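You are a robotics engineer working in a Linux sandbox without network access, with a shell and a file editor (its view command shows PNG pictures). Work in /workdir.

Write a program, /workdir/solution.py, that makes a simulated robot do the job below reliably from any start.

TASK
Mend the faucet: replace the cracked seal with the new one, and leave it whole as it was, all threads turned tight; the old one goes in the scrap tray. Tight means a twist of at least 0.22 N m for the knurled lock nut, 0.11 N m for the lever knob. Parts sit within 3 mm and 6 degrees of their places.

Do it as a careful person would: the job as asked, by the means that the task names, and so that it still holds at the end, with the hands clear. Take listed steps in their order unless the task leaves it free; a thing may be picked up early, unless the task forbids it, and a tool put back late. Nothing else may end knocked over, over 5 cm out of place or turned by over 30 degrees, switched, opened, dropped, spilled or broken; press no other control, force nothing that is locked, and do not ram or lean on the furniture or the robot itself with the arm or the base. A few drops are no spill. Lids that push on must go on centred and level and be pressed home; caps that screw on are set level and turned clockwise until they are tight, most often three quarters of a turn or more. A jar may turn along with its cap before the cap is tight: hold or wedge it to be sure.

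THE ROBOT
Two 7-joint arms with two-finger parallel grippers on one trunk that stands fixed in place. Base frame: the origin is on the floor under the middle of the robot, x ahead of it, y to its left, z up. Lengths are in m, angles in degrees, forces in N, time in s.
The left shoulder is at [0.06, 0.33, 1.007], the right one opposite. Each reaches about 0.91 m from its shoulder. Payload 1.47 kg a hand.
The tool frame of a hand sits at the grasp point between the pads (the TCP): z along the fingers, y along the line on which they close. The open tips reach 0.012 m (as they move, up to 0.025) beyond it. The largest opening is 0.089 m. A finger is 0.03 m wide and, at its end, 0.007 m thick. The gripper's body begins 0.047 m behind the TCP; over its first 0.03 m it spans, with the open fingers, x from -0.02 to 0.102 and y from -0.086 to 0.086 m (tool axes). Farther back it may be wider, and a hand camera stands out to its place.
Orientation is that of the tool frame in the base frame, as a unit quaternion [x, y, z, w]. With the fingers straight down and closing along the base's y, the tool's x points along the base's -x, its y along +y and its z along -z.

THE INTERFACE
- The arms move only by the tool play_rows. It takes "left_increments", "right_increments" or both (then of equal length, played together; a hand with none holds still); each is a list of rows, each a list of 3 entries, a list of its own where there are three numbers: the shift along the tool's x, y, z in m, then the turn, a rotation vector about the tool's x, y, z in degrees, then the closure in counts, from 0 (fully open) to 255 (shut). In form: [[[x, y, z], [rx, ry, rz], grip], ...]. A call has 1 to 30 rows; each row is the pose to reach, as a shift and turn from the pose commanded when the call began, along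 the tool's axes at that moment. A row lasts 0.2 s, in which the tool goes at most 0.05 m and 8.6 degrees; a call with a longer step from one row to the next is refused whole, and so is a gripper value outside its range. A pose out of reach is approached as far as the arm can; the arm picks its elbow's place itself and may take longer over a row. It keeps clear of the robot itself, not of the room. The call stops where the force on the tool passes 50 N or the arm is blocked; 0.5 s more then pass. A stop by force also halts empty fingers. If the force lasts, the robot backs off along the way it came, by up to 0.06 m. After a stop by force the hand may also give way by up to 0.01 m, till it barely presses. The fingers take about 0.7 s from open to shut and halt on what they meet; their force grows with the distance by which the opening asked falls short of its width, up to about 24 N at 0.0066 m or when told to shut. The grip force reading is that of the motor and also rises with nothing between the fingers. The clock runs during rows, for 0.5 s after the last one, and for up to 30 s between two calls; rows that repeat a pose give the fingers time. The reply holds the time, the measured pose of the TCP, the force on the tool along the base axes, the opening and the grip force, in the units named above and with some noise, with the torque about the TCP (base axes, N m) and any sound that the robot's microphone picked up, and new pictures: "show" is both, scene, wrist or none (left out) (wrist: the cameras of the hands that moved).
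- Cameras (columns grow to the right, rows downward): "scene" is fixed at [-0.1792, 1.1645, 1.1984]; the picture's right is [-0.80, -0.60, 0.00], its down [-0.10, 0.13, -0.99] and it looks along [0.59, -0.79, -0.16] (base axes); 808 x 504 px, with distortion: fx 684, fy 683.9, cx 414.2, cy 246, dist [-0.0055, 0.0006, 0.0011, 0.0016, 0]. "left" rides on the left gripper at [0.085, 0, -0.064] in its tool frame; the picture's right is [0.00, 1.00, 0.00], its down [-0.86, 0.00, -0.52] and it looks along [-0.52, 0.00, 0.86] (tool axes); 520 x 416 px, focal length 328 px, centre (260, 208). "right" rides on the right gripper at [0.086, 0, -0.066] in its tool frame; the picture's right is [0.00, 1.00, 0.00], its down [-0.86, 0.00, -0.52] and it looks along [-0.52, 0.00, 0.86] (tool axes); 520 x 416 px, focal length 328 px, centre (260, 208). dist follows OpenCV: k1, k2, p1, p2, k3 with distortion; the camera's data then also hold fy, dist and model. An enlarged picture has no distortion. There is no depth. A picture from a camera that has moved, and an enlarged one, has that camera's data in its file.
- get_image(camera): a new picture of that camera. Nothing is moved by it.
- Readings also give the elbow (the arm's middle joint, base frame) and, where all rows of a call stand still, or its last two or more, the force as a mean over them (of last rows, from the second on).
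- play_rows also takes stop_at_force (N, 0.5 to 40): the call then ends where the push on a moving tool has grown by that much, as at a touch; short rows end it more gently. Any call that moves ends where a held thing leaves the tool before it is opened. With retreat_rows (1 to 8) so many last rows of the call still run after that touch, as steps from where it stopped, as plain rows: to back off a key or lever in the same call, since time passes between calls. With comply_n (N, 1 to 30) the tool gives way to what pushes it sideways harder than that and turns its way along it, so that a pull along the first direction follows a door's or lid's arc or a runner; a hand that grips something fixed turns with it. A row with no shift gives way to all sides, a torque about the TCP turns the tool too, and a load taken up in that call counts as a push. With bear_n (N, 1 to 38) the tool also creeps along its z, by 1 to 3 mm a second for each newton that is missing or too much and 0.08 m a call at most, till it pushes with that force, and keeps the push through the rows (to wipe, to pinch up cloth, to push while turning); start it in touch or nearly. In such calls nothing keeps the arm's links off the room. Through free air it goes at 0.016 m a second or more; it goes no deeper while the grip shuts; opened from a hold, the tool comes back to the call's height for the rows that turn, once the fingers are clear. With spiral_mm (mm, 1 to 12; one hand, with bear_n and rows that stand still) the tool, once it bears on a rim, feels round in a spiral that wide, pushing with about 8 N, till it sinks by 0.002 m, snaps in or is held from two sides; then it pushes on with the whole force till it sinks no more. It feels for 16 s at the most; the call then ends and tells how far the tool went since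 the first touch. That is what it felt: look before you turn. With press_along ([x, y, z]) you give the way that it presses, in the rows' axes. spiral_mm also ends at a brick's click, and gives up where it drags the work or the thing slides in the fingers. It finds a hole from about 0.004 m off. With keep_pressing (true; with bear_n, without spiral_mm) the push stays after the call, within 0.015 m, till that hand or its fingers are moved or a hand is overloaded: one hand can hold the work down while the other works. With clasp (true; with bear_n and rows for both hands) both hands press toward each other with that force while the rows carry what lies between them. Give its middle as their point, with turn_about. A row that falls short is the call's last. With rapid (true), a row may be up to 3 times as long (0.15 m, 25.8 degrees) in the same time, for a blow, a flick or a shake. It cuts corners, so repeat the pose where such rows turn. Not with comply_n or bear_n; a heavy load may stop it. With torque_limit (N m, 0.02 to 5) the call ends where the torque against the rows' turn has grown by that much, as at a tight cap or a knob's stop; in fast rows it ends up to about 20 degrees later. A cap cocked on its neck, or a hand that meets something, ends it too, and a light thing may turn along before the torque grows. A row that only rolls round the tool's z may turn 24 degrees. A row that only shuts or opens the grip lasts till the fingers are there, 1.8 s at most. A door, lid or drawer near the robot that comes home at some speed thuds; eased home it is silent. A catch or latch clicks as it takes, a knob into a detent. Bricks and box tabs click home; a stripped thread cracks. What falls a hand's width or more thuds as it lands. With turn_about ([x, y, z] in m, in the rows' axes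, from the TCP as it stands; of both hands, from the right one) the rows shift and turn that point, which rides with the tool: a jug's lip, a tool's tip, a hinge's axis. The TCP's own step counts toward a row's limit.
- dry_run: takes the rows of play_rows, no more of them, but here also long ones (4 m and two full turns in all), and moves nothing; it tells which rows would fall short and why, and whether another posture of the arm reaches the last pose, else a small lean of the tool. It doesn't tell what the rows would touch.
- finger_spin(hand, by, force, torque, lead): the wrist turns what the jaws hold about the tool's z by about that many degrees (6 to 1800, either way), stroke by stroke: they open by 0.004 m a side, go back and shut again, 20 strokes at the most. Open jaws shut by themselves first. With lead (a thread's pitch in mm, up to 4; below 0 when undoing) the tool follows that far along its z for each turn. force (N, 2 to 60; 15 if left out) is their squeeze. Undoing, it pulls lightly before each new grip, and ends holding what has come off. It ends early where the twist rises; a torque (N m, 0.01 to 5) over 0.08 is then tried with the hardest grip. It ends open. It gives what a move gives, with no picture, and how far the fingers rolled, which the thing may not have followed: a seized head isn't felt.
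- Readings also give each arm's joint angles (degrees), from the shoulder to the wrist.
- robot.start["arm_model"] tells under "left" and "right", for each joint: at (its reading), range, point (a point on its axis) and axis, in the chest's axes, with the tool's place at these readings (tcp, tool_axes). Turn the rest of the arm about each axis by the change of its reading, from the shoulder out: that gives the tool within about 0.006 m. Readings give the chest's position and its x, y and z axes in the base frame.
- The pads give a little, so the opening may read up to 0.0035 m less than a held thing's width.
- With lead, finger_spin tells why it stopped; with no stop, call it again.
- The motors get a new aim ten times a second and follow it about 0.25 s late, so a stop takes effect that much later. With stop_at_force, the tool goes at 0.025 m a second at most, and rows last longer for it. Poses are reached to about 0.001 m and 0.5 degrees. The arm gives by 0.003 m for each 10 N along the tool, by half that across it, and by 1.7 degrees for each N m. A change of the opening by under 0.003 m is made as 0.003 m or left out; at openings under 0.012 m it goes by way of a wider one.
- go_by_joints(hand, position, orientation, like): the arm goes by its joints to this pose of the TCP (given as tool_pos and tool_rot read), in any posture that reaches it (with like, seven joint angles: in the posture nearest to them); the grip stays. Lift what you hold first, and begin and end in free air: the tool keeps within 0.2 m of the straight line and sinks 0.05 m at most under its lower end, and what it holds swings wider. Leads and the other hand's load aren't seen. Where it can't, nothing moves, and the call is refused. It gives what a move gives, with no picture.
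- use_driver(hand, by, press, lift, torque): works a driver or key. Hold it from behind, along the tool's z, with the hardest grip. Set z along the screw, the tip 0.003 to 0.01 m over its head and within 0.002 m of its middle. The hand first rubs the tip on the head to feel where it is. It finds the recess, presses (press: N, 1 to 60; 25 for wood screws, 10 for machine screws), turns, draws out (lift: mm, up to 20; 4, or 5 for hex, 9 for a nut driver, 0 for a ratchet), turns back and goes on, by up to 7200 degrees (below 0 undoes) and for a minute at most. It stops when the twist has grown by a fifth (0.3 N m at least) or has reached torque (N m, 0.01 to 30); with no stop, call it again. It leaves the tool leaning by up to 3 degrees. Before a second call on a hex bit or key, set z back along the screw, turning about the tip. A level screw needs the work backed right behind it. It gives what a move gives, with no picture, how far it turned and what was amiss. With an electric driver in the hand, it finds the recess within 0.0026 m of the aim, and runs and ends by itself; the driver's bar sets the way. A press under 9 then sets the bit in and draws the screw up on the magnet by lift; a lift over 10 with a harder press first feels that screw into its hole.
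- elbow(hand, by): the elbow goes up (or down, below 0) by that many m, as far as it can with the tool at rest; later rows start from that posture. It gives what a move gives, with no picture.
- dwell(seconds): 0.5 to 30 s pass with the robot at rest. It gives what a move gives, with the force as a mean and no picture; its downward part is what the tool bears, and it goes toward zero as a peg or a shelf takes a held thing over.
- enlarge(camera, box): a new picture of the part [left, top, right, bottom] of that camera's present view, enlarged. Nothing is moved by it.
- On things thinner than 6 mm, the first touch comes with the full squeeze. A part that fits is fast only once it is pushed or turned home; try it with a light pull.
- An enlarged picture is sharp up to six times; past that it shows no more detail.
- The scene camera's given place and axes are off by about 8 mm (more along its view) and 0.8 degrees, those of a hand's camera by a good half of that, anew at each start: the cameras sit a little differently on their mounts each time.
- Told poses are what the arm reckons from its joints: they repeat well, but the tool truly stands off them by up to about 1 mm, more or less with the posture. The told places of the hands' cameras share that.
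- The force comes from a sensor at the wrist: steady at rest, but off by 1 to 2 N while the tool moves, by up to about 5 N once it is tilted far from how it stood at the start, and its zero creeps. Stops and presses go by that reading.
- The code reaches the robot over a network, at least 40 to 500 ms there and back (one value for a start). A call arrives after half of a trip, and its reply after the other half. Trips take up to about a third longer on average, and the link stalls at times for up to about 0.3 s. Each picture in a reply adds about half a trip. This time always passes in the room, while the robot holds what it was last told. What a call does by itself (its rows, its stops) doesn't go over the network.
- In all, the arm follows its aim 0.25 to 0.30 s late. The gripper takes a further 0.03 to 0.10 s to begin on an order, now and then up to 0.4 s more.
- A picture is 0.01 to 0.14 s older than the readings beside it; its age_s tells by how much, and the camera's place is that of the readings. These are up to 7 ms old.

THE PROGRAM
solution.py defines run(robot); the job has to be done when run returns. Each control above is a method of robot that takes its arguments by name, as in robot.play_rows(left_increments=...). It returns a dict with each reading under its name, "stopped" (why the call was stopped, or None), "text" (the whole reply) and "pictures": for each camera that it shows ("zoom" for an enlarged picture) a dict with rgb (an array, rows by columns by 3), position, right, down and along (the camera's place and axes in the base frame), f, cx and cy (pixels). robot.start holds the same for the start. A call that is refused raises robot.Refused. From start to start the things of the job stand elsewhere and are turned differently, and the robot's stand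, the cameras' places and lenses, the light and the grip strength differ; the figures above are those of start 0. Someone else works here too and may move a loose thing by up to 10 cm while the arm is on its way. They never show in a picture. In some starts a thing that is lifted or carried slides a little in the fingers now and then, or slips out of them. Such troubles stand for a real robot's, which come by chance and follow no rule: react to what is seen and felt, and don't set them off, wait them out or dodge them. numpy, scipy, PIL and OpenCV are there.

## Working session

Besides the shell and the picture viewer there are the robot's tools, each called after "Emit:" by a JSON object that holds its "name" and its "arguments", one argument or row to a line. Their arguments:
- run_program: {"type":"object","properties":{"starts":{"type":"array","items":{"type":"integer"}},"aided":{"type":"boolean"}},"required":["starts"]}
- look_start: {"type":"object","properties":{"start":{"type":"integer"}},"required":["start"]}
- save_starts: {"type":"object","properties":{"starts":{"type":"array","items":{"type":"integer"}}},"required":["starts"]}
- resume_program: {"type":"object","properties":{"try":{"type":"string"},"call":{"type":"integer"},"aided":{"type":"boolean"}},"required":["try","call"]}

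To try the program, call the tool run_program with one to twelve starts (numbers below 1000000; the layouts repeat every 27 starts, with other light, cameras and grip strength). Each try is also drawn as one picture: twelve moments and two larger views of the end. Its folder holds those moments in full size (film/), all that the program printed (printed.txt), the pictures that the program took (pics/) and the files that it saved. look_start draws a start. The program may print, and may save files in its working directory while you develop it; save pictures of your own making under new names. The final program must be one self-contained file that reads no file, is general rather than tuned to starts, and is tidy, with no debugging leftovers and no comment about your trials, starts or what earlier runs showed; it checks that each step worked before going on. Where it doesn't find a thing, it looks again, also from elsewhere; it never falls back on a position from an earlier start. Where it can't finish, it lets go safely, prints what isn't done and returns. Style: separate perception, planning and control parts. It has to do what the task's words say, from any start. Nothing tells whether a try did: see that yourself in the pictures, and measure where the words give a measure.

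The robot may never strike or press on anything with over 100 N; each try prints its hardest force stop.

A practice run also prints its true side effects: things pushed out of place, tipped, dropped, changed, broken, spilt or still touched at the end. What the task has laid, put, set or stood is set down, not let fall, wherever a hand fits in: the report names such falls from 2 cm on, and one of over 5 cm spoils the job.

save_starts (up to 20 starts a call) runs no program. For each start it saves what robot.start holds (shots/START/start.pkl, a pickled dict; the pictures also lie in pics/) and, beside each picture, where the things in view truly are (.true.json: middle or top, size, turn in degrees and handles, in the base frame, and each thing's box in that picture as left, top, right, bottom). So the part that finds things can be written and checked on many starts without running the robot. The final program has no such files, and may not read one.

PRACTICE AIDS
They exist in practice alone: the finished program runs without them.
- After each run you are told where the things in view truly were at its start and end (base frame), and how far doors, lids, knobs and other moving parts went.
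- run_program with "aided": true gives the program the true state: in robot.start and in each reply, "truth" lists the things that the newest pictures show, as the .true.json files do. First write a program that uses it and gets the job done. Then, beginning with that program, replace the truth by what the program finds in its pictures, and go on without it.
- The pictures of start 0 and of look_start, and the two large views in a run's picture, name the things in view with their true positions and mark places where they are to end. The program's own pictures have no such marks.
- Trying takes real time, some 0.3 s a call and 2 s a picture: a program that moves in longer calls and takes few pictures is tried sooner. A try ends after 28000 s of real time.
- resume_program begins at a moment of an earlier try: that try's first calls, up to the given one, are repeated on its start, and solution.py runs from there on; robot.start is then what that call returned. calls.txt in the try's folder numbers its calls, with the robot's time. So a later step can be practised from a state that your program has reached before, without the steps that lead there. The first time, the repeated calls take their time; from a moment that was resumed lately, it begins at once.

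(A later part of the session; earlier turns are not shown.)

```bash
        costs = [abs(abs(yaw - self.chain.outward(seat)) - 60) / 20 - 0.3 * np.sign(self.chain.outward(seat) - yaw)
                 * self.chain.sense for yaw in yaws]
        gaps = clearance(placed(body_balls(0.06)[-5:], poses), self.bench.blocks(OLD_SEAL))
        best = self.choose(poses, costs, gaps, rises=(0.0, 0.08, 0.17))
        return None if best is None else yaws[best]

    def over_tray(self, held):
        """The tool pose in which the held seal lies on the middle of the tray's floor."""
        middle = self.bench.tray.origin + UP * (TRAY_FLOOR + 0.006)
        options = [(Pose(middle - tool_axes(yaw, tilt) @ held, tool_axes(yaw, tilt)), abs(tilt - 25) / 15)
                   for yaw in self._yaws(middle, 10) for tilt in (5, 15, 25, 33, 40, 46)]
        poses, costs = zip(*options)
        best = self.choose(poses, costs + 0.5 * self._overhang(poses), self.gaps(poses, 0.056, "tray"))
        return None if best is None else poses[best]

    def route(self, begin, end, opening, hold=None):
        """Poses by way of which the hand goes up, across and down, as low as the things on the bench allow."""
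        low = max(begin.origin[2], end.origin[2], self.bench.foot[2] + 0.09)
        best, widest = None, -np.inf
        for pull in (0.0, 0.06, 0.12):
            for z in np.arange(low, max(low, self.bench.foot[2] + 0.31) + 0.001, 0.015):
                corners = [Pose(at_height(pose.origin - pull * heading(self.chain.outward(pose.origin)), z), pose.axes)
                           for pose in (begin, end)]
                way = self.chain.line(*corners, np.linspace(0, 1, 19))
                ramps = [self.chain.line(pose, corner, (0.35, 0.7)) for pose, corner in zip((begin, end), corners)]
                gap = self.gaps(way + (sum(ramps, []) if pull else []), opening, hold and hold.part, hold).min()
                if gap > widest + 0.003 and self.chain.solve(way[::3])[1].min() > -3:
                    best, widest = corners, gap
                    if gap > 0.015:
                        return [*best, end]
            if widest > 0.004:
                break
        return None if best is None or widest < -0.002 else [*best, end]


'''
open('src/d_planning.py','w').write(s)

s=open('src/e_control.py').read()
a=s.index("    def _line(self"); b=s.index("    def _rows_needed")
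s=s[:a]+s[b:]
s=s.replace("self._line(goal, ","self.chain.line(self.aim, goal, ")
s=s.replace('''        for _ in range(12):
            count = int(np.ceil(1.5 * self._rows_needed(goal, step, 8)))
''','''        for _ in range(8):
            if self._rows_needed(goal, 3e-4, 0.25) <= 1:
                return
            count = int(np.ceil(1.5 * self._rows_needed(goal, step, 8))) + 1
''')
s=s.replace('''            if part == 1 and not stopped and np.linalg.norm(self.aim.origin - goal.origin) < 3e-4:
                return
        raise Failure("the arm does not reach its goal")
''','''        if self._rows_needed(goal, 0.003, 2) > 1:
            raise Failure("the arm does not reach its goal")
''')
s=s.replace('''def roll(self, angle, rise=0.0, step=15):''','''def roll(self, angle, rise=0.0, step=15, **options):''').replace("for i in range(1, count + 1)])","for i in range(1, count + 1)], **options)")
open('src/e_control.py','w').write(s)
E
cat > src/f_job.py <<'E'
# =============================================================================
# The job
# =============================================================================

def need(value, complaint):
    if value is None:
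        raise Failure(complaint)
    return value


def search_pattern(step, rings=2):
    """Level offsets: none, then rings of growing size."""
    return [np.zeros(3)] + [ring * step * heading(angle) for ring in range(1, rings + 1)
                            for angle in (0, 180, 90, 270, 45, 225, 135, 315)[:4 * ring]]


class Survey:
    """Finds the faucet, calibrates the working hand's camera on it, and maps the bench."""

    def __init__(self, robot):
        self.robot = robot
        self.arms = [Arm(robot, side) for side in ("left", "right")]

    def slab(self):
        """Where the speckled slab is, from where it shows in several pictures."""
        sightings, first = [], [arm.pose for arm in self.arms]
        views = [arm.camera.view(self.robot.start["pictures"][arm.side], arm.width) for arm in self.arms]
        for shift in ((0.06, 0.1, 0), (0.1, -0.1, 0), (0.12, 0, -0.06), None):
            sightings += [(view.pose.origin, view.ray(pixel)) for view in views if (pixel := slab_pixel(view)) is not None]
            for i, one in enumerate(sightings):
                for other in sightings[:i]:
                    point, miss = meeting_point(*np.array([one, other]).transpose(1, 0, 2))
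                    if one[1] @ other[1] < 0.985 and miss < 0.02 and 0.2 < (point - one[0]) @ one[1] < 1.2:
                        return point
            if shift is not None:
                for arm, pose in zip(self.arms, first):
                    arm.slide_to(pose.origin + shift)
                views = [arm.look() for arm in self.arms]
        raise Failure("the faucet is not to be seen")

    def run(self):
        slab = self.slab()
        arm, idle = sorted(self.arms, key=lambda one: span(one.chain.shoulder, slab))
        side = np.sign(idle.chain.shoulder[1])
        idle.swing_to(tool_pose(idle.chain.shoulder + [0.36, 0.25 * side, 0.12], 35 * side))
        outward = arm.chain.outward(slab)
        arm.swing_to(arm.camera.tool_for(slab, 0.45, outward, 31))
        overview = arm.look()
        slab = overview.on_level(need(slab_pixel(overview), "the faucet's slab is not to be seen from above"), slab[2])
        dot = self.calibrate(arm, slab + UP * (DOT_LEVEL - SLAB_TOP), outward)
        foot = dot - UP * DOT_LEVEL
        return arm, self.map(arm, Bench(foot, TableMap(foot)), outward)

    def calibrate(self, arm, dot, outward):
        """Looks at the knob's red dot from all sides and touches it. Returns where it is."""
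        sightings = []
        for aside, tilt in (((0, 0.08, 0), 31), ((-0.02, -0.08, 0), 22), ((-0.06, 0, 0), 40), ((0.02, 0, 0), 31)):
            if len(sightings) < 2:
                arm.move(arm.camera.tool_for(dot + turn("z", outward) @ aside, 0.25, outward, tilt))
                view = arm.look_at(dot, 0.06)
                if (pixel := sight_dot(view, dot, 0.05)) is not None:
                    sightings.append((view, pixel))
        if len(sightings) < 2:
            raise Failure("the knob's red dot is not to be seen")
        dot, miss = meeting_point(np.array([view.pose.origin for view, _ in sightings]),
                                  np.array([view.ray(pixel) for view, pixel in sightings]))
        if miss > 0.004:
            raise Failure("the views of the knob do not agree")
        for angle, height in ((-130, 0.04), (-45, 0.015), (45, 0.04), (130, 0.015), (90, 0.04), (0, 0.02), (-90, 0.04)):
            if len(sightings) < 6:
                arm.move(tool_pose(dot + UP * max(height, 0.04), outward + angle))
                arm.move(tool_pose(dot + UP * height, outward + angle))
                view = arm.look_at(dot, 0.025)
                if (pixel := sight_dot(view, dot, 0.018)) is not None:
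                    sightings.append((view, pixel))
                arm.rise_to(dot[2] + 0.04)
        if len(sightings) < 5:
            raise Failure("the knob's red dot is not to be seen from near")
        dot, _ = calibrate(arm.camera, sightings, dot)
        arm.move(tool_pose(dot + UP * 0.04, outward))
        arm.jaws(0)
        if not arm.feel_along(-UP * 0.028, 2, 0.001):
            raise Failure("the knob is not felt where it is seen")
        top = arm.pose.origin[2] - tip_reach(0)
        arm.rise_to(top + 0.042)
        arm.jaws(FULL_OPENING)
        dot, misfit = calibrate(arm.camera, sightings, dot, top + 0.0003)
        if misfit > 2:
            raise Failure("the hand's camera cannot be calibrated")
        return dot

    def map(self, arm, bench, outward):
        foot = bench.foot
        arm.move(arm.camera.tool_for(foot, 0.46, outward, 31))
        view = arm.look()
        view.wood = arm.camera.wood = table_tint(view, foot)
        faucet = fit_yaw(view, FAUCET, Pose(foot), 180)
        spout = fit_yaw(view, TUBE, bench.on_post(SPOUT.seat), 180)
        lever = fit_yaw(view, HANDLE, bench.on_post(LEVER.seat, faucet.pose.yaw), 8)
        trace('yaws', faucet.pose.yaw, faucet.score, spout.pose.yaw, spout.score, lever.pose.yaw, lever.score, view.wood)
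        if min(faucet.score, spout.score, lever.score) < 0.15:
            raise Failure("it cannot be made out how the faucet is turned")
        bench.yaw, bench.spout_yaw, bench.lever_yaw = faucet.pose.yaw, spout.pose.yaw, lever.pose.yaw
        bench.peg = faucet.pose.to_world(PEG_FROM_FAUCET)
        bench.places = {part: bench.seat(part) for part in (KNOB, LEVER, DOME, NUT, GLIDE, SPOUT)}
        planner, views = Planner(arm.chain, arm.camera, bench), [view]
        for angle in (-110, 120):
            pose = planner.viewpoint(foot + 0.15 * heading(outward + angle), 0.46)
            if pose is not None:
                arm.move(pose)
                views.append(arm.look())
        for view in views:
            bench.table.add(view)
            bench.tray = bench.tray or find_tray(view, foot[2])
            if NEW_SEAL not in bench.places:
                if seal := find_lying(view, NEW_SEAL, Pose(view.on_level(view.centre, foot[2])), 0.24):
                    bench.places[NEW_SEAL] = seal
        return bench


class Hand:
    """Finds, takes, carries and sets down things on the bench with one arm."""

    def __init__(self, arm, bench):
        self.arm, self.bench = arm, bench
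        self.planner = Planner(arm.chain, arm.camera, bench)
        self.hold = None

    def go(self, goal):
        """Goes to the goal over the things on the bench."""
        opening = self.hold.width if self.hold else max(self.arm.width, 0.03)
        for pose in need(self.planner.route(self.arm.aim, goal, opening, self.hold), "there is no free way for the hand"):
            self.arm.move(pose, step=0.03 if self.hold else 0.045)
        trace('at', self.arm.pose.origin, tool_angles(self.arm.pose.axes).round(1), self.arm.joints)

    def look_down_at(self, point, distance=0.33):
        pose = self.planner.viewpoint(point, distance)
        if pose is None:
            return None
        self.go(pose)
        return self.arm.look()

    def _lookouts(self, near):
        """Points of the table to search around: where a thing was, then all around the faucet."""
        foot = self.bench.foot
        ring = [foot + 0.2 * heading(self.arm.chain.outward(foot) + angle) for angle in (-110, 180, 110, -55, 55)]
        near = [at_height(near, foot[2])] if near is not None else []
        return near + sorted(ring, key=lambda point: span(point, (near or [foot])[0]))

    def find(self, part, near=None):
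        """Searches the bench for a part that lies flat, and notes its place."""
        bench = self.bench
        bench.places.pop(part, None)
        self.arm.jaws(FULL_OPENING)
        for point in self._lookouts(near):
            if view := self.look_down_at(point):
                pose = find_lying(view, part, Pose(point), 0.16)
                if pose and all(span(pose.origin, other.origin) > 0.015 for other in bench.places.values()):
                    bench.places[part] = pose
                    return pose
        raise Failure(f"the {part.name} is not to be found")

    def find_tray(self):
        bench = self.bench
        for point in self._lookouts(bench.tray and bench.tray.origin):
            if (view := self.look_down_at(point, 0.36)) and (tray := find_tray(view, bench.foot[2])):
                bench.tray = tray
                return tray
        raise Failure("the scrap tray is not to be found")

    def _shape_held(self):
        return SQUEEZED_SEAL if self.hold.part.rubber and self.hold.width < 0.045 else self.hold.part.shape

    def measure(self, reach, swing):
        """How the held part sits in the jaws now."""
        part, pose = self.hold.part, self.hold.pose
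        middle = (self.arm.pose * pose).to_world([0, 0, part.shape.height * 0.6])
        view = self.arm.look_at(middle, max(part.shape.radius, 0.02) + reach + 0.006)
        fit = fit_held(view, self._shape_held(), pose, reach, swing, np.zeros(3) if part is SPOUT else None,
                       [(POST, Pose(self.bench.foot))])
        change = pose.inverse() * fit.pose
        trace('held', part.name, fit.pose.origin, 'change', change.origin * 1000, Rotation.from_matrix(change.axes).as_rotvec(degrees=True).round(1), fit.score, 'world', self.arm.pose * fit.pose)
        return fit

    def close_on(self, part, pose):
        """Shuts the jaws on the part at that pose. Returns whether they hold it."""
        soft = part.rubber and span(pose.origin, self.bench.foot) > 0.02
        self.arm.jaws(SOFT_GRIP if soft else 0)
        trace('grip', part.name, self.arm.width, self.arm.force)
        if not soft and not -0.004 < self.arm.width - part.width < 0.002:
            return False
        self.hold = Hold(part, self.arm.pose.inverse() * pose, self.arm.width)
        self.bench.places.pop(part, None)
        return True

    def release(self, opening=None):
        self.arm.jaws(opening or self.hold.part.width + 0.012)
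        self.hold = None

    def has_dropped(self):
        return self.arm.width < self.hold.width - 0.008

    def is_steady(self):
        """Whether the held part still sits as it did when it was taken."""
        if self.has_dropped():
            return False
        before, now = self.hold.seen, self.measure(0.004, 5)
        change = before.pose.inverse() * now.pose
        loose = 3 if self.hold.part.rubber else 1
        return now.score > max(0.15, 0.5 * before.score) and np.linalg.norm(change.origin) < 0.0016 * loose \
            and change.lean < 3.5 * loose

    def take(self, part):
        """Takes a lying part off the table and lifts it a little. Returns whether it is held."""
        arm, bench, opening = self.arm, self.bench, part.width + 0.013
        pose = bench.places.get(part) or self.find(part)
        for attempt in range(6):
            grasp = need(self.planner.grasp(part, pose, opening), f"the hand cannot get at the {part.name}")
            arm.jaws(opening + 0.01)
            self.go(grasp.shifted(UP * 0.06))
            seen = find_lying(arm.look_at(pose.origin + UP * 0.005, 0.075 if part is LEVER else 0.05), part, pose, 0.018)
            if seen and span(seen.origin, pose.origin) < 0.006 and (part is not LEVER or abs(wrap(seen.yaw - pose.yaw)) < 6):
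                break
            pose = bench.places[part] = seen or self.find(part, pose.origin)
        else:
            raise Failure(f"the {part.name} does not stay where it is seen")
        yaw, tilt, _ = tool_angles(grasp.axes)
        grasp = grip_pose(part, seen.origin, yaw + wrap(seen.yaw - pose.yaw) * (part is LEVER), tilt)
        bench.places[part] = seen
        arm.jaws(opening)
        arm.move(grasp.shifted(UP * (part.shape.height + 0.003)))
        growth = (tip_reach(SOFT_GRIP if part.rubber else part.width) - tip_reach(opening)) * np.cos(np.radians(tilt))
        touching = grasp.origin[2] - part.grab - (tip_reach(part.width) - tip_reach(opening)) * np.cos(np.radians(tilt))
        arm.feel(Pose(at_height(grasp.origin, touching - 0.004), grasp.axes), 2.5, 0.002)
        error = arm.pose.origin[2] - touching
        trace('table touch', error * 1000)
        if abs(error) < 0.003:
            arm.move(Pose(at_height(grasp.origin, arm.pose.origin[2] + growth + part.grab), grasp.axes))
            lying = Pose(seen.origin + UP * error, seen.axes)
            if self.close_on(part, lying):
                self.hold.pose.origin[1] = 0.0
                self.hold.seen = self.measure(0.004, 5)
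                arm.rise_to(arm.aim.origin[2] + 0.05)
                return True
        arm.jaws(opening)
        arm.rise_to(grasp.origin[2] + 0.06)
        return False

    def set_down(self, steady=True):
        """Sets the held part on a bare place of the table, or notes where it fell."""
        arm, bench, hold = self.arm, self.bench, self.hold
        part, tried = hold.part, []
        while not self.has_dropped():
            if len(tried) == 6:
                raise Failure(f"there is no free place for the {part.name}")
            place = need(self.planner.parking(hold, tried), f"there is no free place for the {part.name}")
            tried.append(place.origin)
            goal = hold.tool_at(place)
            self.go(goal.shifted(UP * 0.075))
            view = arm.look()
            balls = part_balls(part) * [1, 1, 1, 1]
            bench.table.revise(view, place.origin, 0.045, [(Shape(ring_section(0, 34, 34)), (view.tool * hold.pose).shifted(-UP * 0.006))])
            trace('park', part.name, place, bench.table.room_at(place.origin))
            if part is not LEVER and bench.table.room_at(place.origin) < balls[0, 3] + 0.004:
                continue
            arm.move(goal.shifted(UP * 0.032))
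            if not self.has_dropped():
                arm.feel(goal.shifted(-UP * 0.03), 2.5, 0.003)
                trace('down', (arm.pose.origin - goal.origin) * 1000)
            break
        fell_at = (arm.pose * hold.pose).origin
        self.release(part.width + 0.016)
        arm.rise_to(bench.foot[2] + 0.085)
        guess = upright(at_height(fell_at, bench.foot[2]), (arm.pose * hold.pose).yaw)
        pose = find_lying(arm.look_at(guess.origin, 0.075 if part is LEVER else 0.06), part, guess, 0.028)
        bench.places[part] = pose or self.find(part, fell_at)

    def fetch(self, part, over_post):
        """Brings a lying part over the post, held upright and steady; `over_post` is its pose there."""
        for _ in range(8):
            if not self.take(part):
                continue
            if tool_angles(self.arm.aim.axes)[1] < 3 and self.is_steady():
                held_yaw = wrap((self.arm.aim * self.hold.pose).yaw - self.arm.aim.yaw)
                pose = over_post if part is LEVER else upright(over_post.origin, over_post.yaw + held_yaw)
                self.go(self.hold.tool_at(pose))
                if self.is_steady():
                    return pose
            self.set_down()
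        raise Failure(f"the {part.name} cannot be brought to the faucet")


class Repair:
    """The steps of the repair."""

    def __init__(self, arm, bench):
        self.arm, self.bench = arm, bench
        self.hand = Hand(arm, bench)
        self.planner = self.hand.planner
        self.outward = arm.chain.outward(bench.foot)
        self.clear = bench.foot[2] + POST_TOP + 0.012

    def steps(self):
        taken_off = (KNOB, LEVER, DOME, NUT, GLIDE)
        steps = [(f"take off the {part.name}", self.take_off, part) for part in taken_off]
        steps += [("set the spout and its top seal on the peg", self.park_spout),
                  ("put the cracked seal in the scrap tray", self.scrap_old_seal),
                  ("fit the new seal", self.fit_new_seal),
                  ("put back the spout and its top seal", self.return_spout)]
        return steps + [(f"put back the {part.name}", self.put_back, part) for part in reversed(taken_off)]

    # ---- looking at the faucet

    def sight_post(self):
        """Where the bare post stands for the hand in its present posture."""
        foot = self.bench.foot
        fit = fit_shape(self.arm.look_at(foot + UP * 0.17, 0.035), POST, Pose(foot), level_slides(0.003))
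        trace('post', (fit.pose.origin - foot) * 1000, fit.score)
        return fit.pose.origin if fit.score > 0.15 else foot

    def height_on_post(self, part, low, high):
        """How far over its seat the part is seen on the post, or None."""
        seat = self.bench.seat(part)
        middle = seat.shifted(UP * (low + high) / 2)
        view = self.arm.look_at(middle.origin + UP * part.shape.height, 0.03 + (high - low) / 2)
        bodies = [(POST, Pose(self.bench.foot))] * (part is not KNOB)
        fit = fit_shape(view, part.shape, middle, [slide(UP * (high - low) / 2), *level_slides(0.0012)], bodies,
                        accept=lambda pose: has_colour(view, part, pose, bodies))
        trace('on post', part.name, (fit.pose.origin - seat.origin) * 1000, fit.score, getattr(view, 'colour', None))
        return fit.pose.origin[2] - seat.origin[2] if fit.score > 0.17 else None

    def over_post(self, yaw=None):
        """Takes the empty hand up over the post."""
        self.arm.rise_to(self.clear + 0.035)
        self.hand.go(tool_pose(at_height(self.bench.foot, self.clear + 0.04), self.outward if yaw is None else yaw))

    # ---- taking apart

    def lever_side(self):
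        """The hand's yaw for the lever: along its handle, whichever way the wrist does better."""
        yaw = self.bench.lever_yaw
        return yaw if abs(wrap(yaw - self.outward)) < 135 else yaw + 180

    def unscrew(self, part, opening):
        """Undoes the part stroke by stroke until a light pull lifts it. Returns whether it is held."""
        arm, seat = self.arm, self.bench.seat(part)
        for stroke in range(26):
            pose = seat.shifted(UP * min(stroke, 14) * part.pitch / 2)
            arm.move(grip_pose(part, pose.origin, self.outward - 90))
            if not self.hand.close_on(part, pose):
                return False
            arm.roll(-180, part.pitch / 2)
            if not arm.feel_along(UP * 0.005, 6, 0.001):
                trace('free after', stroke + 1)
                return not self.hand.has_dropped()
            self.hand.release(opening)
            arm.move(Pose(at_height(seat.origin, arm.aim.origin[2]), arm.aim.axes)) if False else None
        raise Failure(f"the {part.name} does not come off its thread")

    def take_off(self, part):
        arm, hand, bench, opening = self.arm, self.hand, self.bench, part.width + 0.013
        for _ in range(4):
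            yaw = self.lever_side() if part is LEVER else self.outward - 90 * bool(part.pitch)
            seat = bench.seat(part)
            arm.jaws(opening)
            self.over_post(yaw)
            arm.move(grip_pose(part, seat.origin, yaw).shifted(UP * (part.shape.height + 0.003)))
            if arm.feel(grip_pose(part, seat.origin, yaw), 8, 0.004):
                raise Failure(f"something is in the way of the fingers at the {part.name}")
            if self.unscrew(part, opening) if part.pitch else hand.close_on(part, seat):
                hand.hold.seen = hand.measure(0.004, 5)
                rise = self.clear - (arm.aim * hand.hold.pose).origin[2]
                if not arm.feel_along(UP * rise, 10, 0.005) and not hand.has_dropped():
                    hand.is_steady()
                    hand.set_down()
                    return
            hand.release(opening) if hand.hold else arm.jaws(opening)
            self.over_post()
            if self.height_on_post(part, -0.002, 0.012) is None:
                hand.find(part, bench.foot)
                return
        raise Failure(f"the {part.name} does not come off")

    # ---- the spout

    def grip_spout(self, guess):
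        """Takes the spout by its tube where it stands on the post or the peg. Returns whether it is held."""
        arm, hand = self.arm, self.hand
        arm.jaws(0.045)
        hand.go((guess * SPOUT_HELD.inverse()).shifted(UP * 0.07))
        bodies = [(POST, Pose(self.bench.foot))]
        view = arm.look()
        fit = fit_yaw(view, TUBE, guess, 25, bodies)
        fit = fit_shape(view, SPOUT.shape, fit.pose, [*level_slides(0.003), slide(UP * 0.012), swivel(UP * 1.5)], bodies)
        trace('spout', fit.pose, fit.score)
        if fit.score < 0.2:
            raise Failure("the spout is not to be seen where it was left")
        pose = upright(at_height(fit.pose.origin, guess.origin[2]), fit.pose.yaw)
        if fit.pose.origin[2] > guess.origin[2] + 0.004:
            pose = fit.pose
        grasp = pose * SPOUT_HELD.inverse()
        arm.move(grasp.shifted(UP * 0.04))
        if arm.feel(grasp, 5, 0.004) or not hand.close_on(SPOUT, pose):
            arm.jaws(0.045)
            return False
        hand.hold.pose = SPOUT_HELD
        return True

    def remeasure_spout(self, reach=0.006, swing=6):
        """Updates how the spout sits in the jaws; it swings between the pads at the lightest knock."""
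        hand = self.hand
        if hand.has_dropped():
            raise Failure("the spout has slipped out of the fingers")
        fit = hand.measure(reach, swing)
        if fit.score < 0.3:
            fit = max(fit, hand.measure(0.03, 15), key=lambda one: one.score)
        if fit.score < 0.2:
            raise Failure("it cannot be made out how the spout sits in the fingers")
        hand.hold.pose = fit.pose

    def lift_spout(self, top):
        """Draws the held spout off the post or peg whose top is at that height."""
        arm, hand = self.arm, self.hand
        for _ in range(5):
            self.remeasure_spout()
            pose = arm.aim * hand.hold.pose
            if pose.origin[2] > top + 0.008:
                return
            level = upright(pose.origin, pose.yaw)
            if pose.lean > 2.5:
                arm.feel(hand.hold.tool_at(level), 6, 0.002)
            arm.feel_along(UP * (top + 0.016 - pose.origin[2]), 12, 0.004)
        raise Failure("the spout does not come off")

    def lower_spout(self, seat, entry):
        """Lowers the held spout to its seat; `entry` is the height at which its bore becomes a close fit."""
        arm, hand = self.arm, self.hand
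        side = heading(seat.yaw)
        offsets = iter([turn("z", seat.yaw) @ offset for offset in search_pattern(0.0007)] * 2)

        def tool_for(z, offset):
            leaning = seat.nudged(swivel(0.5 * np.cross(side, UP)))
            return hand.hold.tool_at(Pose(at_height(seat.origin + offset, z), leaning.axes))

        offset = next(offsets)
        for _ in range(24):
            self.remeasure_spout()
            z = (arm.pose * hand.hold.pose).origin[2]
            trace('lower spout', z, offset * 1000, arm.force)
            if z < seat.origin[2] + 0.002:
                return
            if z > entry + 0.008:
                arm.move(tool_for(z, offset))
                arm.feel(tool_for(entry + 0.004, offset), 3, 0.004)
            elif z > entry - 0.006:
                arm.move(tool_for(entry + 0.003, offset))
                if arm.feel(tool_for(entry - 0.009, offset), 3, 0.001):
                    arm.rise_to(arm.aim.origin[2] + 0.004)
                    offset = next(offsets)
            else:
                arm.feel(tool_for(z + 0.002, offset), 6, 0.001)
                arm.feel(tool_for(seat.origin[2] - 0.003, offset), 3, 0.0023)
        raise Failure("the spout does not go down to its seat")

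    def carry_spout(self, seat, top, entry):
        """Carries the held spout to the seat, lowers it there and lets go."""
        arm, hand = self.arm, self.hand
        hand.go(hand.hold.tool_at(Pose(at_height(seat.origin, top + 0.02), seat.axes)))
        self.lower_spout(seat, entry)
        hand.release(0.045)
        self.bench.places[SPOUT] = seat
        arm.rise_to(arm.aim.origin[2] + 0.07)

    def park_spout(self):
        arm, hand, bench = self.arm, self.hand, self.bench
        seat = need(self.planner.peg_pose(), "the spout cannot be set on its peg")
        hand.go((seat * SPOUT_HELD.inverse()).shifted(UP * 0.07))
        fit = fit_shape(arm.look_at(bench.peg + UP * 0.05, 0.055), PEG, upright(bench.peg, bench.yaw),
                        [*level_slides(0.02)], contrast=0.06)
        trace('peg', fit.pose, fit.score)
        if fit.score < 0.2:
            raise Failure("the peg is not to be seen")
        bench.peg = fit.pose.origin
        seat = upright(bench.peg + UP * PEG_FOOT, seat.yaw)
        if not any(self.grip_spout(bench.seat(SPOUT)) for _ in range(3)):
            raise Failure("the spout cannot be gripped")
        self.lift_spout(bench.foot[2] + POST_TOP)
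        self.carry_spout(seat, bench.foot[2] + PEG_TOP, bench.foot[2] + PEG_TOP - 0.002)

    def return_spout(self):
        arm, hand, bench = self.arm, self.hand, self.bench
        seat = bench.on_post(SPOUT.seat, bench.spout_yaw + 3)
        hand.go((seat * SPOUT_HELD.inverse()).shifted(UP * 0.095))
        seat = upright(self.sight_post() + UP * SPOUT.seat, seat.yaw)
        if not any(self.grip_spout(bench.places[SPOUT]) for _ in range(3)):
            raise Failure("the spout cannot be gripped")
        self.lift_spout(bench.foot[2] + PEG_TOP)
        self.carry_spout(seat, bench.foot[2] + POST_TOP, bench.foot[2] + SHOULDER - 0.001)

    def spout_error(self):
        """By how much the spout is turned from how it was found."""
        bench = self.bench
        self.hand.go(self.arm.camera.tool_for(bench.foot, 0.42, self.outward, 31))
        fit = fit_yaw(self.arm.look(), TUBE, bench.seat(SPOUT), 40)
        trace('spout yaw', fit.pose.yaw, fit.score)
        if fit.score < 0.2:
            raise Failure("the spout is not to be seen")
        return wrap(fit.pose.yaw - bench.spout_yaw)

    def swivel_spout(self, error, wanted):
        arm, bench = self.arm, self.bench
        held = tool_pose(tube_point(0.1), 180, 22).inverse()
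        grasps = [bench.on_post(SPOUT.seat, bench.spout_yaw + angle) * held.inverse()
                  for angle in np.linspace(error, wanted, 2 + int(abs(error - wanted)))]
        arm.jaws(0.045)
        self.hand.go(grasps[0].shifted(UP * 0.05))
        if not arm.feel(grasps[0], 5, 0.004):
            arm.jaws(0)
            arm.play(grasps[1:], stop_at_force=8)
        arm.jaws(0.045)
        arm.rise_to(arm.aim.origin[2] + 0.07)

    # ---- the seals

    def steep_approach(self, yaw):
        """Brings the steeply tilted, open hand over the post. Returns where the post stands for it."""
        above = grip_pose(OLD_SEAL, self.bench.foot + UP * 0.2, yaw, STEEP).shifted(UP * 0.03)
        self.hand.go(tool_pose(above.origin, yaw, 30))
        self.arm.move(above)
        self.arm.move(above.shifted(-UP * 0.07))
        return self.sight_post()

    def cock_on_shoulder(self, push):
        """Lets the held ring, which is around the thread, hang aslant on the post's shoulder."""
        arm = self.arm
        arm.feel_along(push * 0.007, 2.5, 0.001)
        trace('side', arm.pose.origin, arm.stop_reason[:20])
        arm.feel_along(-UP * 0.012, 2, 0.001)
        trace('shoulder', arm.pose.origin, arm.stop_reason[:20])
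        self.hand.release(0.062)

    def lift_old_seal(self, yaw):
        """Lifts the cracked seal off the post. Returns whether the jaws hold it."""
        arm, hand, forward = self.arm, self.hand, heading(yaw)
        arm.jaws(0.062)
        foot = self.steep_approach(yaw)
        seat = Pose(foot + UP * OLD_SEAL.seat)
        grasp = grip_pose(OLD_SEAL, seat.origin, yaw, STEEP, lift=-0.002)
        arm.move(grasp.shifted(UP * 0.02))
        arm.feel(grasp, 4, 0.002)
        trace('at old seal', (arm.pose.origin - grasp.origin) * 1000, arm.joints)
        if not hand.close_on(OLD_SEAL, seat):
            arm.jaws(0.062)
            arm.rise_to(self.clear + 0.02)
            return False
        arm.feel_along(UP * 0.081, 10, 0.005)
        self.cock_on_shoulder(-forward)
        cocked = foot - 0.0015 * forward + UP * (SHOULDER - 0.003)
        axes = tool_axes(yaw, 42)
        arm.feel(Pose(cocked - axes @ [0.003, 0, 0.003], axes), 8, 0.004)
        if not hand.close_on(OLD_SEAL, Pose(cocked)):
            arm.jaws(0.062)
            arm.rise_to(self.clear + 0.03)
            return False
        arm.feel_along(0.002 * forward + UP * 0.012, 10, 0.002)
        arm.move(arm.aim.shifted(UP * 0.1), step=0.015)
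        trace('old seal up', arm.width)
        hand.hold.width = arm.width
        hand.hold.pose = Pose([0.003, 0, 0.016], tool_axes(0, 25).T)
        if arm.width < 0.012:
            hand.release(0.062)
        return hand.hold is not None

    def scrap_old_seal(self):
        arm, hand, bench = self.arm, self.hand, self.bench
        yaw = need(self.planner.steep_yaw(), "the hand cannot get at the cracked seal")
        hand.find_tray()
        if not any(self.lift_old_seal(yaw) for _ in range(4)):
            raise Failure("the cracked seal does not come off")
        for _ in range(4):
            goal = need(self.planner.over_tray(hand.hold.pose.origin), "the scrap tray is out of reach")
            hand.go(goal.shifted(UP * 0.13))
            tray = find_tray(arm.look(), bench.foot[2])
            if tray and span(tray.origin, bench.tray.origin) < 0.008:
                break
            bench.tray = tray or hand.find_tray()
        arm.move(goal.shifted(UP * 0.04))
        arm.feel(goal.shifted(-UP * 0.012), 2, 0.003)
        trace('in tray', (arm.pose.origin - goal.origin) * 1000, arm.width)
        hand.release(0.056)
        arm.rise_to(goal.origin[2] + 0.08)
        view = arm.look_at(bench.tray.origin, 0.07)
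        find_lying(view, OLD_SEAL, bench.tray.shifted(UP * TRAY_FLOOR), 0.028)

    def fit_new_seal(self):
        arm, hand, bench = self.arm, self.hand, self.bench
        yaw = need(self.planner.steep_yaw(), "the hand cannot get at the seal's seat")
        forward = heading(yaw)
        arm.jaws(0.062)
        foot = self.steep_approach(yaw)
        arm.rise_to(self.clear + 0.03)
        arm.move(tool_pose(arm.aim.origin + UP * 0.01, yaw, 30))
        pose = hand.fetch(NEW_SEAL, upright(at_height(bench.foot, self.clear + 0.004), yaw))
        arm.feel(hand.hold.tool_at(Pose(bench.foot + UP * (SHOULDER + 0.004), pose.axes)), 3, 0.004)
        trace('new seal at thread', arm.pose.origin, arm.width, arm.stop_reason[:20])
        self.cock_on_shoulder(forward)
        seat = Pose(foot + UP * NEW_SEAL.seat)
        seated = grip_pose(NEW_SEAL, seat.origin, yaw, STEEP, lift=-0.001)
        middle, axes = seated.to_local(seat.origin + UP * 0.0045), tool_axes(yaw, 48)
        arm.feel(Pose(foot + 0.0015 * forward + UP * (SHOULDER - 0.003) - axes @ middle, axes), 8, 0.004)
        if not hand.close_on(NEW_SEAL, seat):
            raise Failure("the new seal is not where it was hung")
        hand.hold.pose = seated.inverse() * upright(seat.origin, yaw)
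        arm.feel_along(UP * 0.006, 5, 0.002)
        arm.feel(seated.shifted(UP * (SHOULDER + 0.005 - NEW_SEAL.seat)), 6, 0.002)
        for offset in search_pattern(0.001):
            fit = hand.measure(0.005, 8)
            goal = seated.shifted(turn("z", yaw) @ offset)
            arm.feel(goal.shifted(UP * (SHOULDER + 0.003 - NEW_SEAL.seat)), 4, 0.001)
            arm.feel(goal.shifted(-UP * 0.004), 3, 0.003)
            trace('new seal down', offset, (arm.pose.origin - seated.origin) * 1000)
            if arm.pose.origin[2] < seated.origin[2] + 0.01:
                break
            arm.rise_to(seated.origin[2] + SHOULDER + 0.003 - NEW_SEAL.seat)
        hand.release(0.062)
        arm.move(arm.aim.shifted(UP * 0.03 - 0.03 * forward))
        arm.rise_to(self.clear + 0.03)
        arm.move(tool_pose(arm.aim.origin + UP * 0.01, yaw, 30))
        self.over_post()
        self.height_on_post(NEW_SEAL, -0.004, 0.02)

    # ---- building up

    def lower_onto_post(self, part, pose, rest):
        """Lowers the held part until it rests no more than `rest` over its seat, feeling round if it catches."""
        arm, hand = self.arm, self.hand
        seat = self.bench.seat(part).origin
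        for offset in search_pattern(0.0008):
            goal = hand.hold.tool_at(Pose(seat + offset, pose.axes))
            arm.move(Pose(at_height(goal.origin, arm.aim.origin[2]), goal.axes))
            arm.feel(goal.shifted(-UP * 0.003), 3.5, 0.0025)
            height = arm.pose.origin[2] - goal.origin[2]
            trace('lowered', part.name, offset * 1000, height * 1000, arm.force)
            if hand.has_dropped():
                return False
            if height < rest:
                return True
            arm.rise_to(arm.aim.origin[2] + 0.003)
        return False

    def twist(self, part):
        """Turns the part a little tighter if need be. Returns the twist that it then bears."""
        arm, hand, seat = self.arm, self.hand, self.bench.seat(part)
        arm.move(grip_pose(part, seat.origin, self.outward + 45))
        arm.rest()
        zero = arm.torque[2]
        if not hand.close_on(part, seat):
            raise Failure(f"the {part.name} cannot be gripped")
        twist = 0.0
        for _ in range(60):
            arm.roll(0.7 if twist > 0.3 * part.twist else 2.5)
            arm.rest()
            twist = arm.torque[2] - zero
            trace('twist', twist, tool_angles(arm.pose.axes)[0])
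            if twist > 1.5 * part.twist or wrap(arm.aim.yaw - self.outward) < -110:
                break
        hand.release()
        return twist

    def screw_down(self, part, height):
        """Screws on the part, which is `height` over its seat, until it is tight."""
        arm, hand, seat = self.arm, self.hand, self.bench.seat(part)
        hand.hold = None
        for _ in range(14):
            rolled = arm.spin(360, part.pitch, 1.3 * part.twist)
            height = max(0.0, height - rolled / 360 * part.pitch)
            trace('spin', rolled, height * 1000, arm.pose.origin, arm.joints[6], arm.stop_reason)
            arm.jaws(part.width + 0.013)
            arm.move(grip_pose(part, seat.origin + UP * height, self.outward + 60))
            if arm.stop_reason or rolled < 340:
                break
        if self.twist(part) < 1.2 * part.twist:
            raise Failure(f"the {part.name} does not get tight")

    def put_back(self, part):
        arm, hand, bench = self.arm, self.hand, self.bench
        thread = {NUT: 0.009, KNOB: 0.0058}.get(part, 0.0)
        for _ in range(4):
            yaw = bench.lever_yaw if part is LEVER else self.outward + 60 * bool(part.pitch)
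            pose = hand.fetch(part, upright(at_height(bench.foot, self.clear), yaw))
            if self.lower_onto_post(part, pose, thread + 0.002):
                break
            arm.rise_to(self.clear + 0.03)
            hand.set_down()
        else:
            raise Failure(f"the {part.name} does not go on")
        if part.pitch:
            self.screw_down(part, thread)
        else:
            hand.release()
        bench.places[part] = bench.seat(part)
        self.over_post(yaw if part is LEVER else None)
        self.height_on_post(part, -0.003, 0.01)
        if part is NUT:
            trace('spout error', self.spout_error())


def run(robot):
    steps, done = [("find the faucet",)], 0
    try:
        repair = Repair(*Survey(robot).run())
        steps = repair.steps()
        for name, step, *arguments in steps:
            trace('=====', name)
            step(*arguments)
            done += 1
        print("The faucet is mended.")
    except (Failure, robot.Refused) as trouble:
        print(f"Stopped: {trouble}. Not done: " + "; ".join(step[0] for step in steps[done:]) + ".")
E
python3 - <<'E'
s=open('/workdir/dev/src/e_control.py').read()
s=s.replace('''    def rise_to(''','''    def slide_to(self, origin):
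        """Goes straight to the place without turning."""
        count = int(span(origin, self.aim.origin) / 0.03) + 3
        self.play([self.aim.shifted((origin - self.aim.origin) * i / count) for i in range(1, count + 1)], free=True)

    def rise_to(''')
open('/workdir/dev/src/e_control.py','w').write(s)
s=open('/workdir/dev/src/f_job.py').read()
s=s.replace("            arm.move(Pose(at_height(seat.origin, arm.aim.origin[2]), arm.aim.axes)) if False else None\n","")
open('/workdir/dev/src/f_job.py','w').write(s)
E
python3 build.py
cat > t_plan.py <<'E'
from off import *
import time
verbose()
class Rb: start=pickle.load(open('/workdir/shots/0/start.pkl','rb'))
ims=[]
for s,c,yaw in [(6,(.670,.1604),-90),(3,(.6441,.0932),-45),(7,(.6701,.0594),-90)]:
    L=Arm(Rb,'left'); cam=camera_of(s); cam.mount=pickle.load(open(f'mount{s}.pkl','rb')); foot=np.array([*c,.74]); L.camera=cam
    fs=sorted(glob.glob(f'/workdir/runs/037_start{s}/pics/*left.png'))[2:]
    cam.wood=table_tint(cam.view(pic(fs[0]),.0888),foot); V=[cam.view(pic(f),.0888) for f in fs]
    b=Bench(foot,TableMap(foot)); f=fit_yaw(V[0],FAUCET,Pose(foot),180); b.yaw=b.lever_yaw=f.pose.yaw; b.spout_yaw=b.yaw+200; b.peg=f.pose.to_world(PEG_FROM_FAUCET)
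    print(s,f.pose.yaw,f.score,fit_yaw(V[0],HANDLE,b.on_post(LEVER.seat,b.yaw),8).pose.yaw)
    b.places={p:b.seat(p) for p in (KNOB, LEVER, DOME, NUT, GLIDE, SPOUT)}
    t=time.time()
    for v in V:
        b.table.add(v); b.tray=b.tray or find_tray(v,.74)
        if NEW_SEAL not in b.places:
            if z:=find_lying(v,NEW_SEAL,Pose(v.on_level(v.centre,.74)),.24): b.places[NEW_SEAL]=z
    print('t',time.time()-t); P=Planner(L.chain,cam,b)
    for part in (KNOB, LEVER, DOME, NUT, GLIDE):
        t=time.time(); tl=grip_pose(part,b.seat(part).origin,-90); h=Hold(part,tl.inverse()*b.seat(part),part.width); del b.places[part]
        pl=P.parking(h); goal=h.tool_at(pl); r=P.route(tl.shifted(UP*(.955-.74-part.seat)),goal.shifted(UP*.075),part.width,h); b.places[part]=pl
        print(part.name,pl.origin,tool_angles(goal.axes).round(),[x.origin for x in r],round(time.time()-t,1))
    pp=P.peg_pose(); b.places[SPOUT]=pp; print('peg',pp.yaw,'steep',P.steep_yaw(),'tray',tool_angles(P.over_tray(np.array([.003,0,.016])).axes),'seal',tool_angles(P.grasp(NEW_SEAL,b.places[NEW_SEAL],.064).axes))
    im=cv2.resize(cv2.cvtColor((b.table.bare*100+np.clip(b.table.room*2000,0,155)).astype(np.uint8),cv2.COLOR_GRAY2BGR),None,fx=2,fy=2)
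    for x,y,a,l,w,r,t in b.blocks():
        box=cv2.boxPoints((((y-c[1])/.002+261,(x-c[0])/.002+261),((w+r)/.001,(l+r)/.001),-a)); cv2.polylines(im,[box.astype(np.int32)],True,(0,0,255))
    ims.append(im[::-1,::-1].copy())
mont(ims,'m.png',3)
E
python3 t_plan.py 2>&1 | tail -50
```

```text
lines 1851
6 -90.34884243804876 0.3443816819910118 -88.57106466027099
    tray (120.93899536132812, 113.25316619873047) <main.Pose object at 0x7f5235f67dd0> 0.5079
    lying new seal <main.Pose object at 0x7f5235f67170> 0.7288 True [-0.189  -0.1018 -1.2048]
t 0.9170563220977783
lever knob [0.518  0.1524 0.74  ] [-21.   0.  -0.] [array([0.67  , 0.1604, 0.9988]), array([0.518 , 0.1524, 0.9988]), array([0.518 , 0.1524, 0.8438])] 0.1
faucet lever [0.502  0.0564 0.74  ] [-77.   0.  -0.] [array([0.67  , 0.1604, 0.9969]), array([0.502 , 0.0564, 0.9969]), array([0.502 , 0.0564, 0.8419])] 0.3
dome cover [0.518  0.2484 0.74  ] [-40.   0.  -0.] [array([0.67  , 0.1604, 1.0093]), array([0.518 , 0.2484, 1.0093]), array([0.518 , 0.2484, 0.8393])] 0.1
knurled lock nut [0.678  0.4084 0.74  ] [ 7.  0. -0.] [array([0.67  , 0.1604, 1.0091]), array([0.678 , 0.4084, 1.0091]), array([0.678 , 0.4084, 0.8391])] 0.1
glide ring [0.534  0.4084 0.74  ] [ 9.  0. -0.] [array([0.67  , 0.1604, 1.0086]), array([0.534 , 0.4084, 1.0086]), array([0.534 , 0.4084, 0.8386])] 0.1
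peg 109.65115756195124 steep 39.46717231215342 tray [-0.9083 25.     -0.    ] seal [-117.3068    0.       -0.    ]
3 -45.081072979471216 0.3815126753327654 -44.15161651740923
    tray (112.78843688964844, 116.43022155761719) <main.Pose object at 0x7f5235f941d0> 0.4532
    lying new seal <main.Pose object at 0x7f5235f949b0> 0.7667 True [-0.3465 -0.1144 -1.0841]
t 0.8872387409210205
lever knob [ 0.5401 -0.0108  0.74  ] [-35.   0.  -0.] [array([0.6441, 0.0932, 0.9988]), array([ 0.5401, -0.0108,  0.9988]), array([ 0.5401, -0.0108,  0.8438])] 0.1
faucet lever [0.7161 0.3092 0.74  ] [-2.  0. -0.] [array([0.6441, 0.0932, 0.9969]), array([0.7161, 0.3092, 0.9969]), array([0.7161, 0.3092, 0.8419])] 0.3
dome cover [0.4601 0.0372 0.74  ] [-36.   0.  -0.] [array([0.6441, 0.0932, 1.0093]), array([0.4601, 0.0372, 1.0093]), array([0.4601, 0.0372, 0.8393])] 0.1
knurled lock nut [0.6521 0.3892 0.74  ] [ 6.  0. -0.] [array([0.6441, 0.0932, 1.0091]), array([0.6521, 0.3892, 1.0091]), array([0.6521, 0.3892, 0.8391])] 0.1
glide ring [0.5401 0.3732 0.74  ] [ 5.  0. -0.] [array([0.6441, 0.0932, 1.0086]), array([0.5401, 0.3732, 1.0086]), array([0.5401, 0.3732, 0.8386])] 0.1
peg -145.08107297947126 steep 32.938701569834805 tray [-12.5299  25.      -0.    ] seal [-37.5557  16.      -0.    ]
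7 -89.93568938609178 0.38602933925305954 -89.43808787896563
    tray (122.30519104003906, 113.4326171875) <main.Pose object at 0x7f5235ffdb50> 0.5483
    lying new seal <main.Pose object at 0x7f5235ffd6d0> 0 False [-0.4942 -0.149   0.1354]
    lying new seal <main.Pose object at 0x7f5235ffdd30> 0.1614 True [-0.3849 -0.1398 -0.8151]
    lying new seal <main.Pose object at 0x7f5235ffc110> 0.1996 True [-0.2656 -0.1318 -1.1019]
t 2.0257794857025146
lever knob [0.5181 0.0514 0.74  ] [-31.   0.  -0.] [array([0.6701, 0.0594, 0.9988]), array([0.5181, 0.0514, 0.9988]), array([0.5181, 0.0514, 0.8438])] 0.1
faucet lever [ 0.5341 -0.0606  0.74  ] [-39.   0.  -0.] [array([0.6701, 0.0594, 0.9969]), array([ 0.5341, -0.0606,  0.9969]), array([ 0.5341, -0.0606,  0.8419])] 0.2
dome cover [0.5021 0.1474 0.74  ] [-22.   0.  -0.] [array([0.6701, 0.0594, 1.0093]), array([0.5021, 0.1474, 1.0093]), array([0.5021, 0.1474, 0.8393])] 0.1
knurled lock nut [0.6781 0.3074 0.74  ] [-2.  0. -0.] [array([0.6701, 0.0594, 1.0091]), array([0.6781, 0.3074, 1.0091]), array([0.6781, 0.3074, 0.8391])] 0.1
glide ring [ 0.5021 -0.1566  0.74  ] [-48.   0.  -0.] [array([0.6701, 0.0594, 1.0086]), array([ 0.5021, -0.1566,  1.0086]), array([ 0.5021, -0.1566,  0.8386])] 0.1
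Traceback (most recent call last):
  File "/workdir/dev/t_plan.py", line 23, in <module>
    pp=P.peg_pose(); b.places[SPOUT]=pp; print('peg',pp.yaw,'steep',P.steep_yaw(),'tray',tool_angles(P.over_tray(np.array([.003,0,.016])).axes),'seal',tool_angles(P.grasp(NEW_SEAL,b.places[NEW_SEAL],.064).axes))
                                                                                                                                                                                    ~~~~~~~~^^^^^^^^^^
KeyError: Part(name='new seal', shape=<main.Shape object at 0x7f5235f3cd70>, seat=0.068, width=0.051, swatch=(0.0227, 0.009), colour=((-0.9, 0.2), (-9, 9), (-9, -0.6)), grab=0.001, pitch=0.0, twist=0.0, rubber=True)
```

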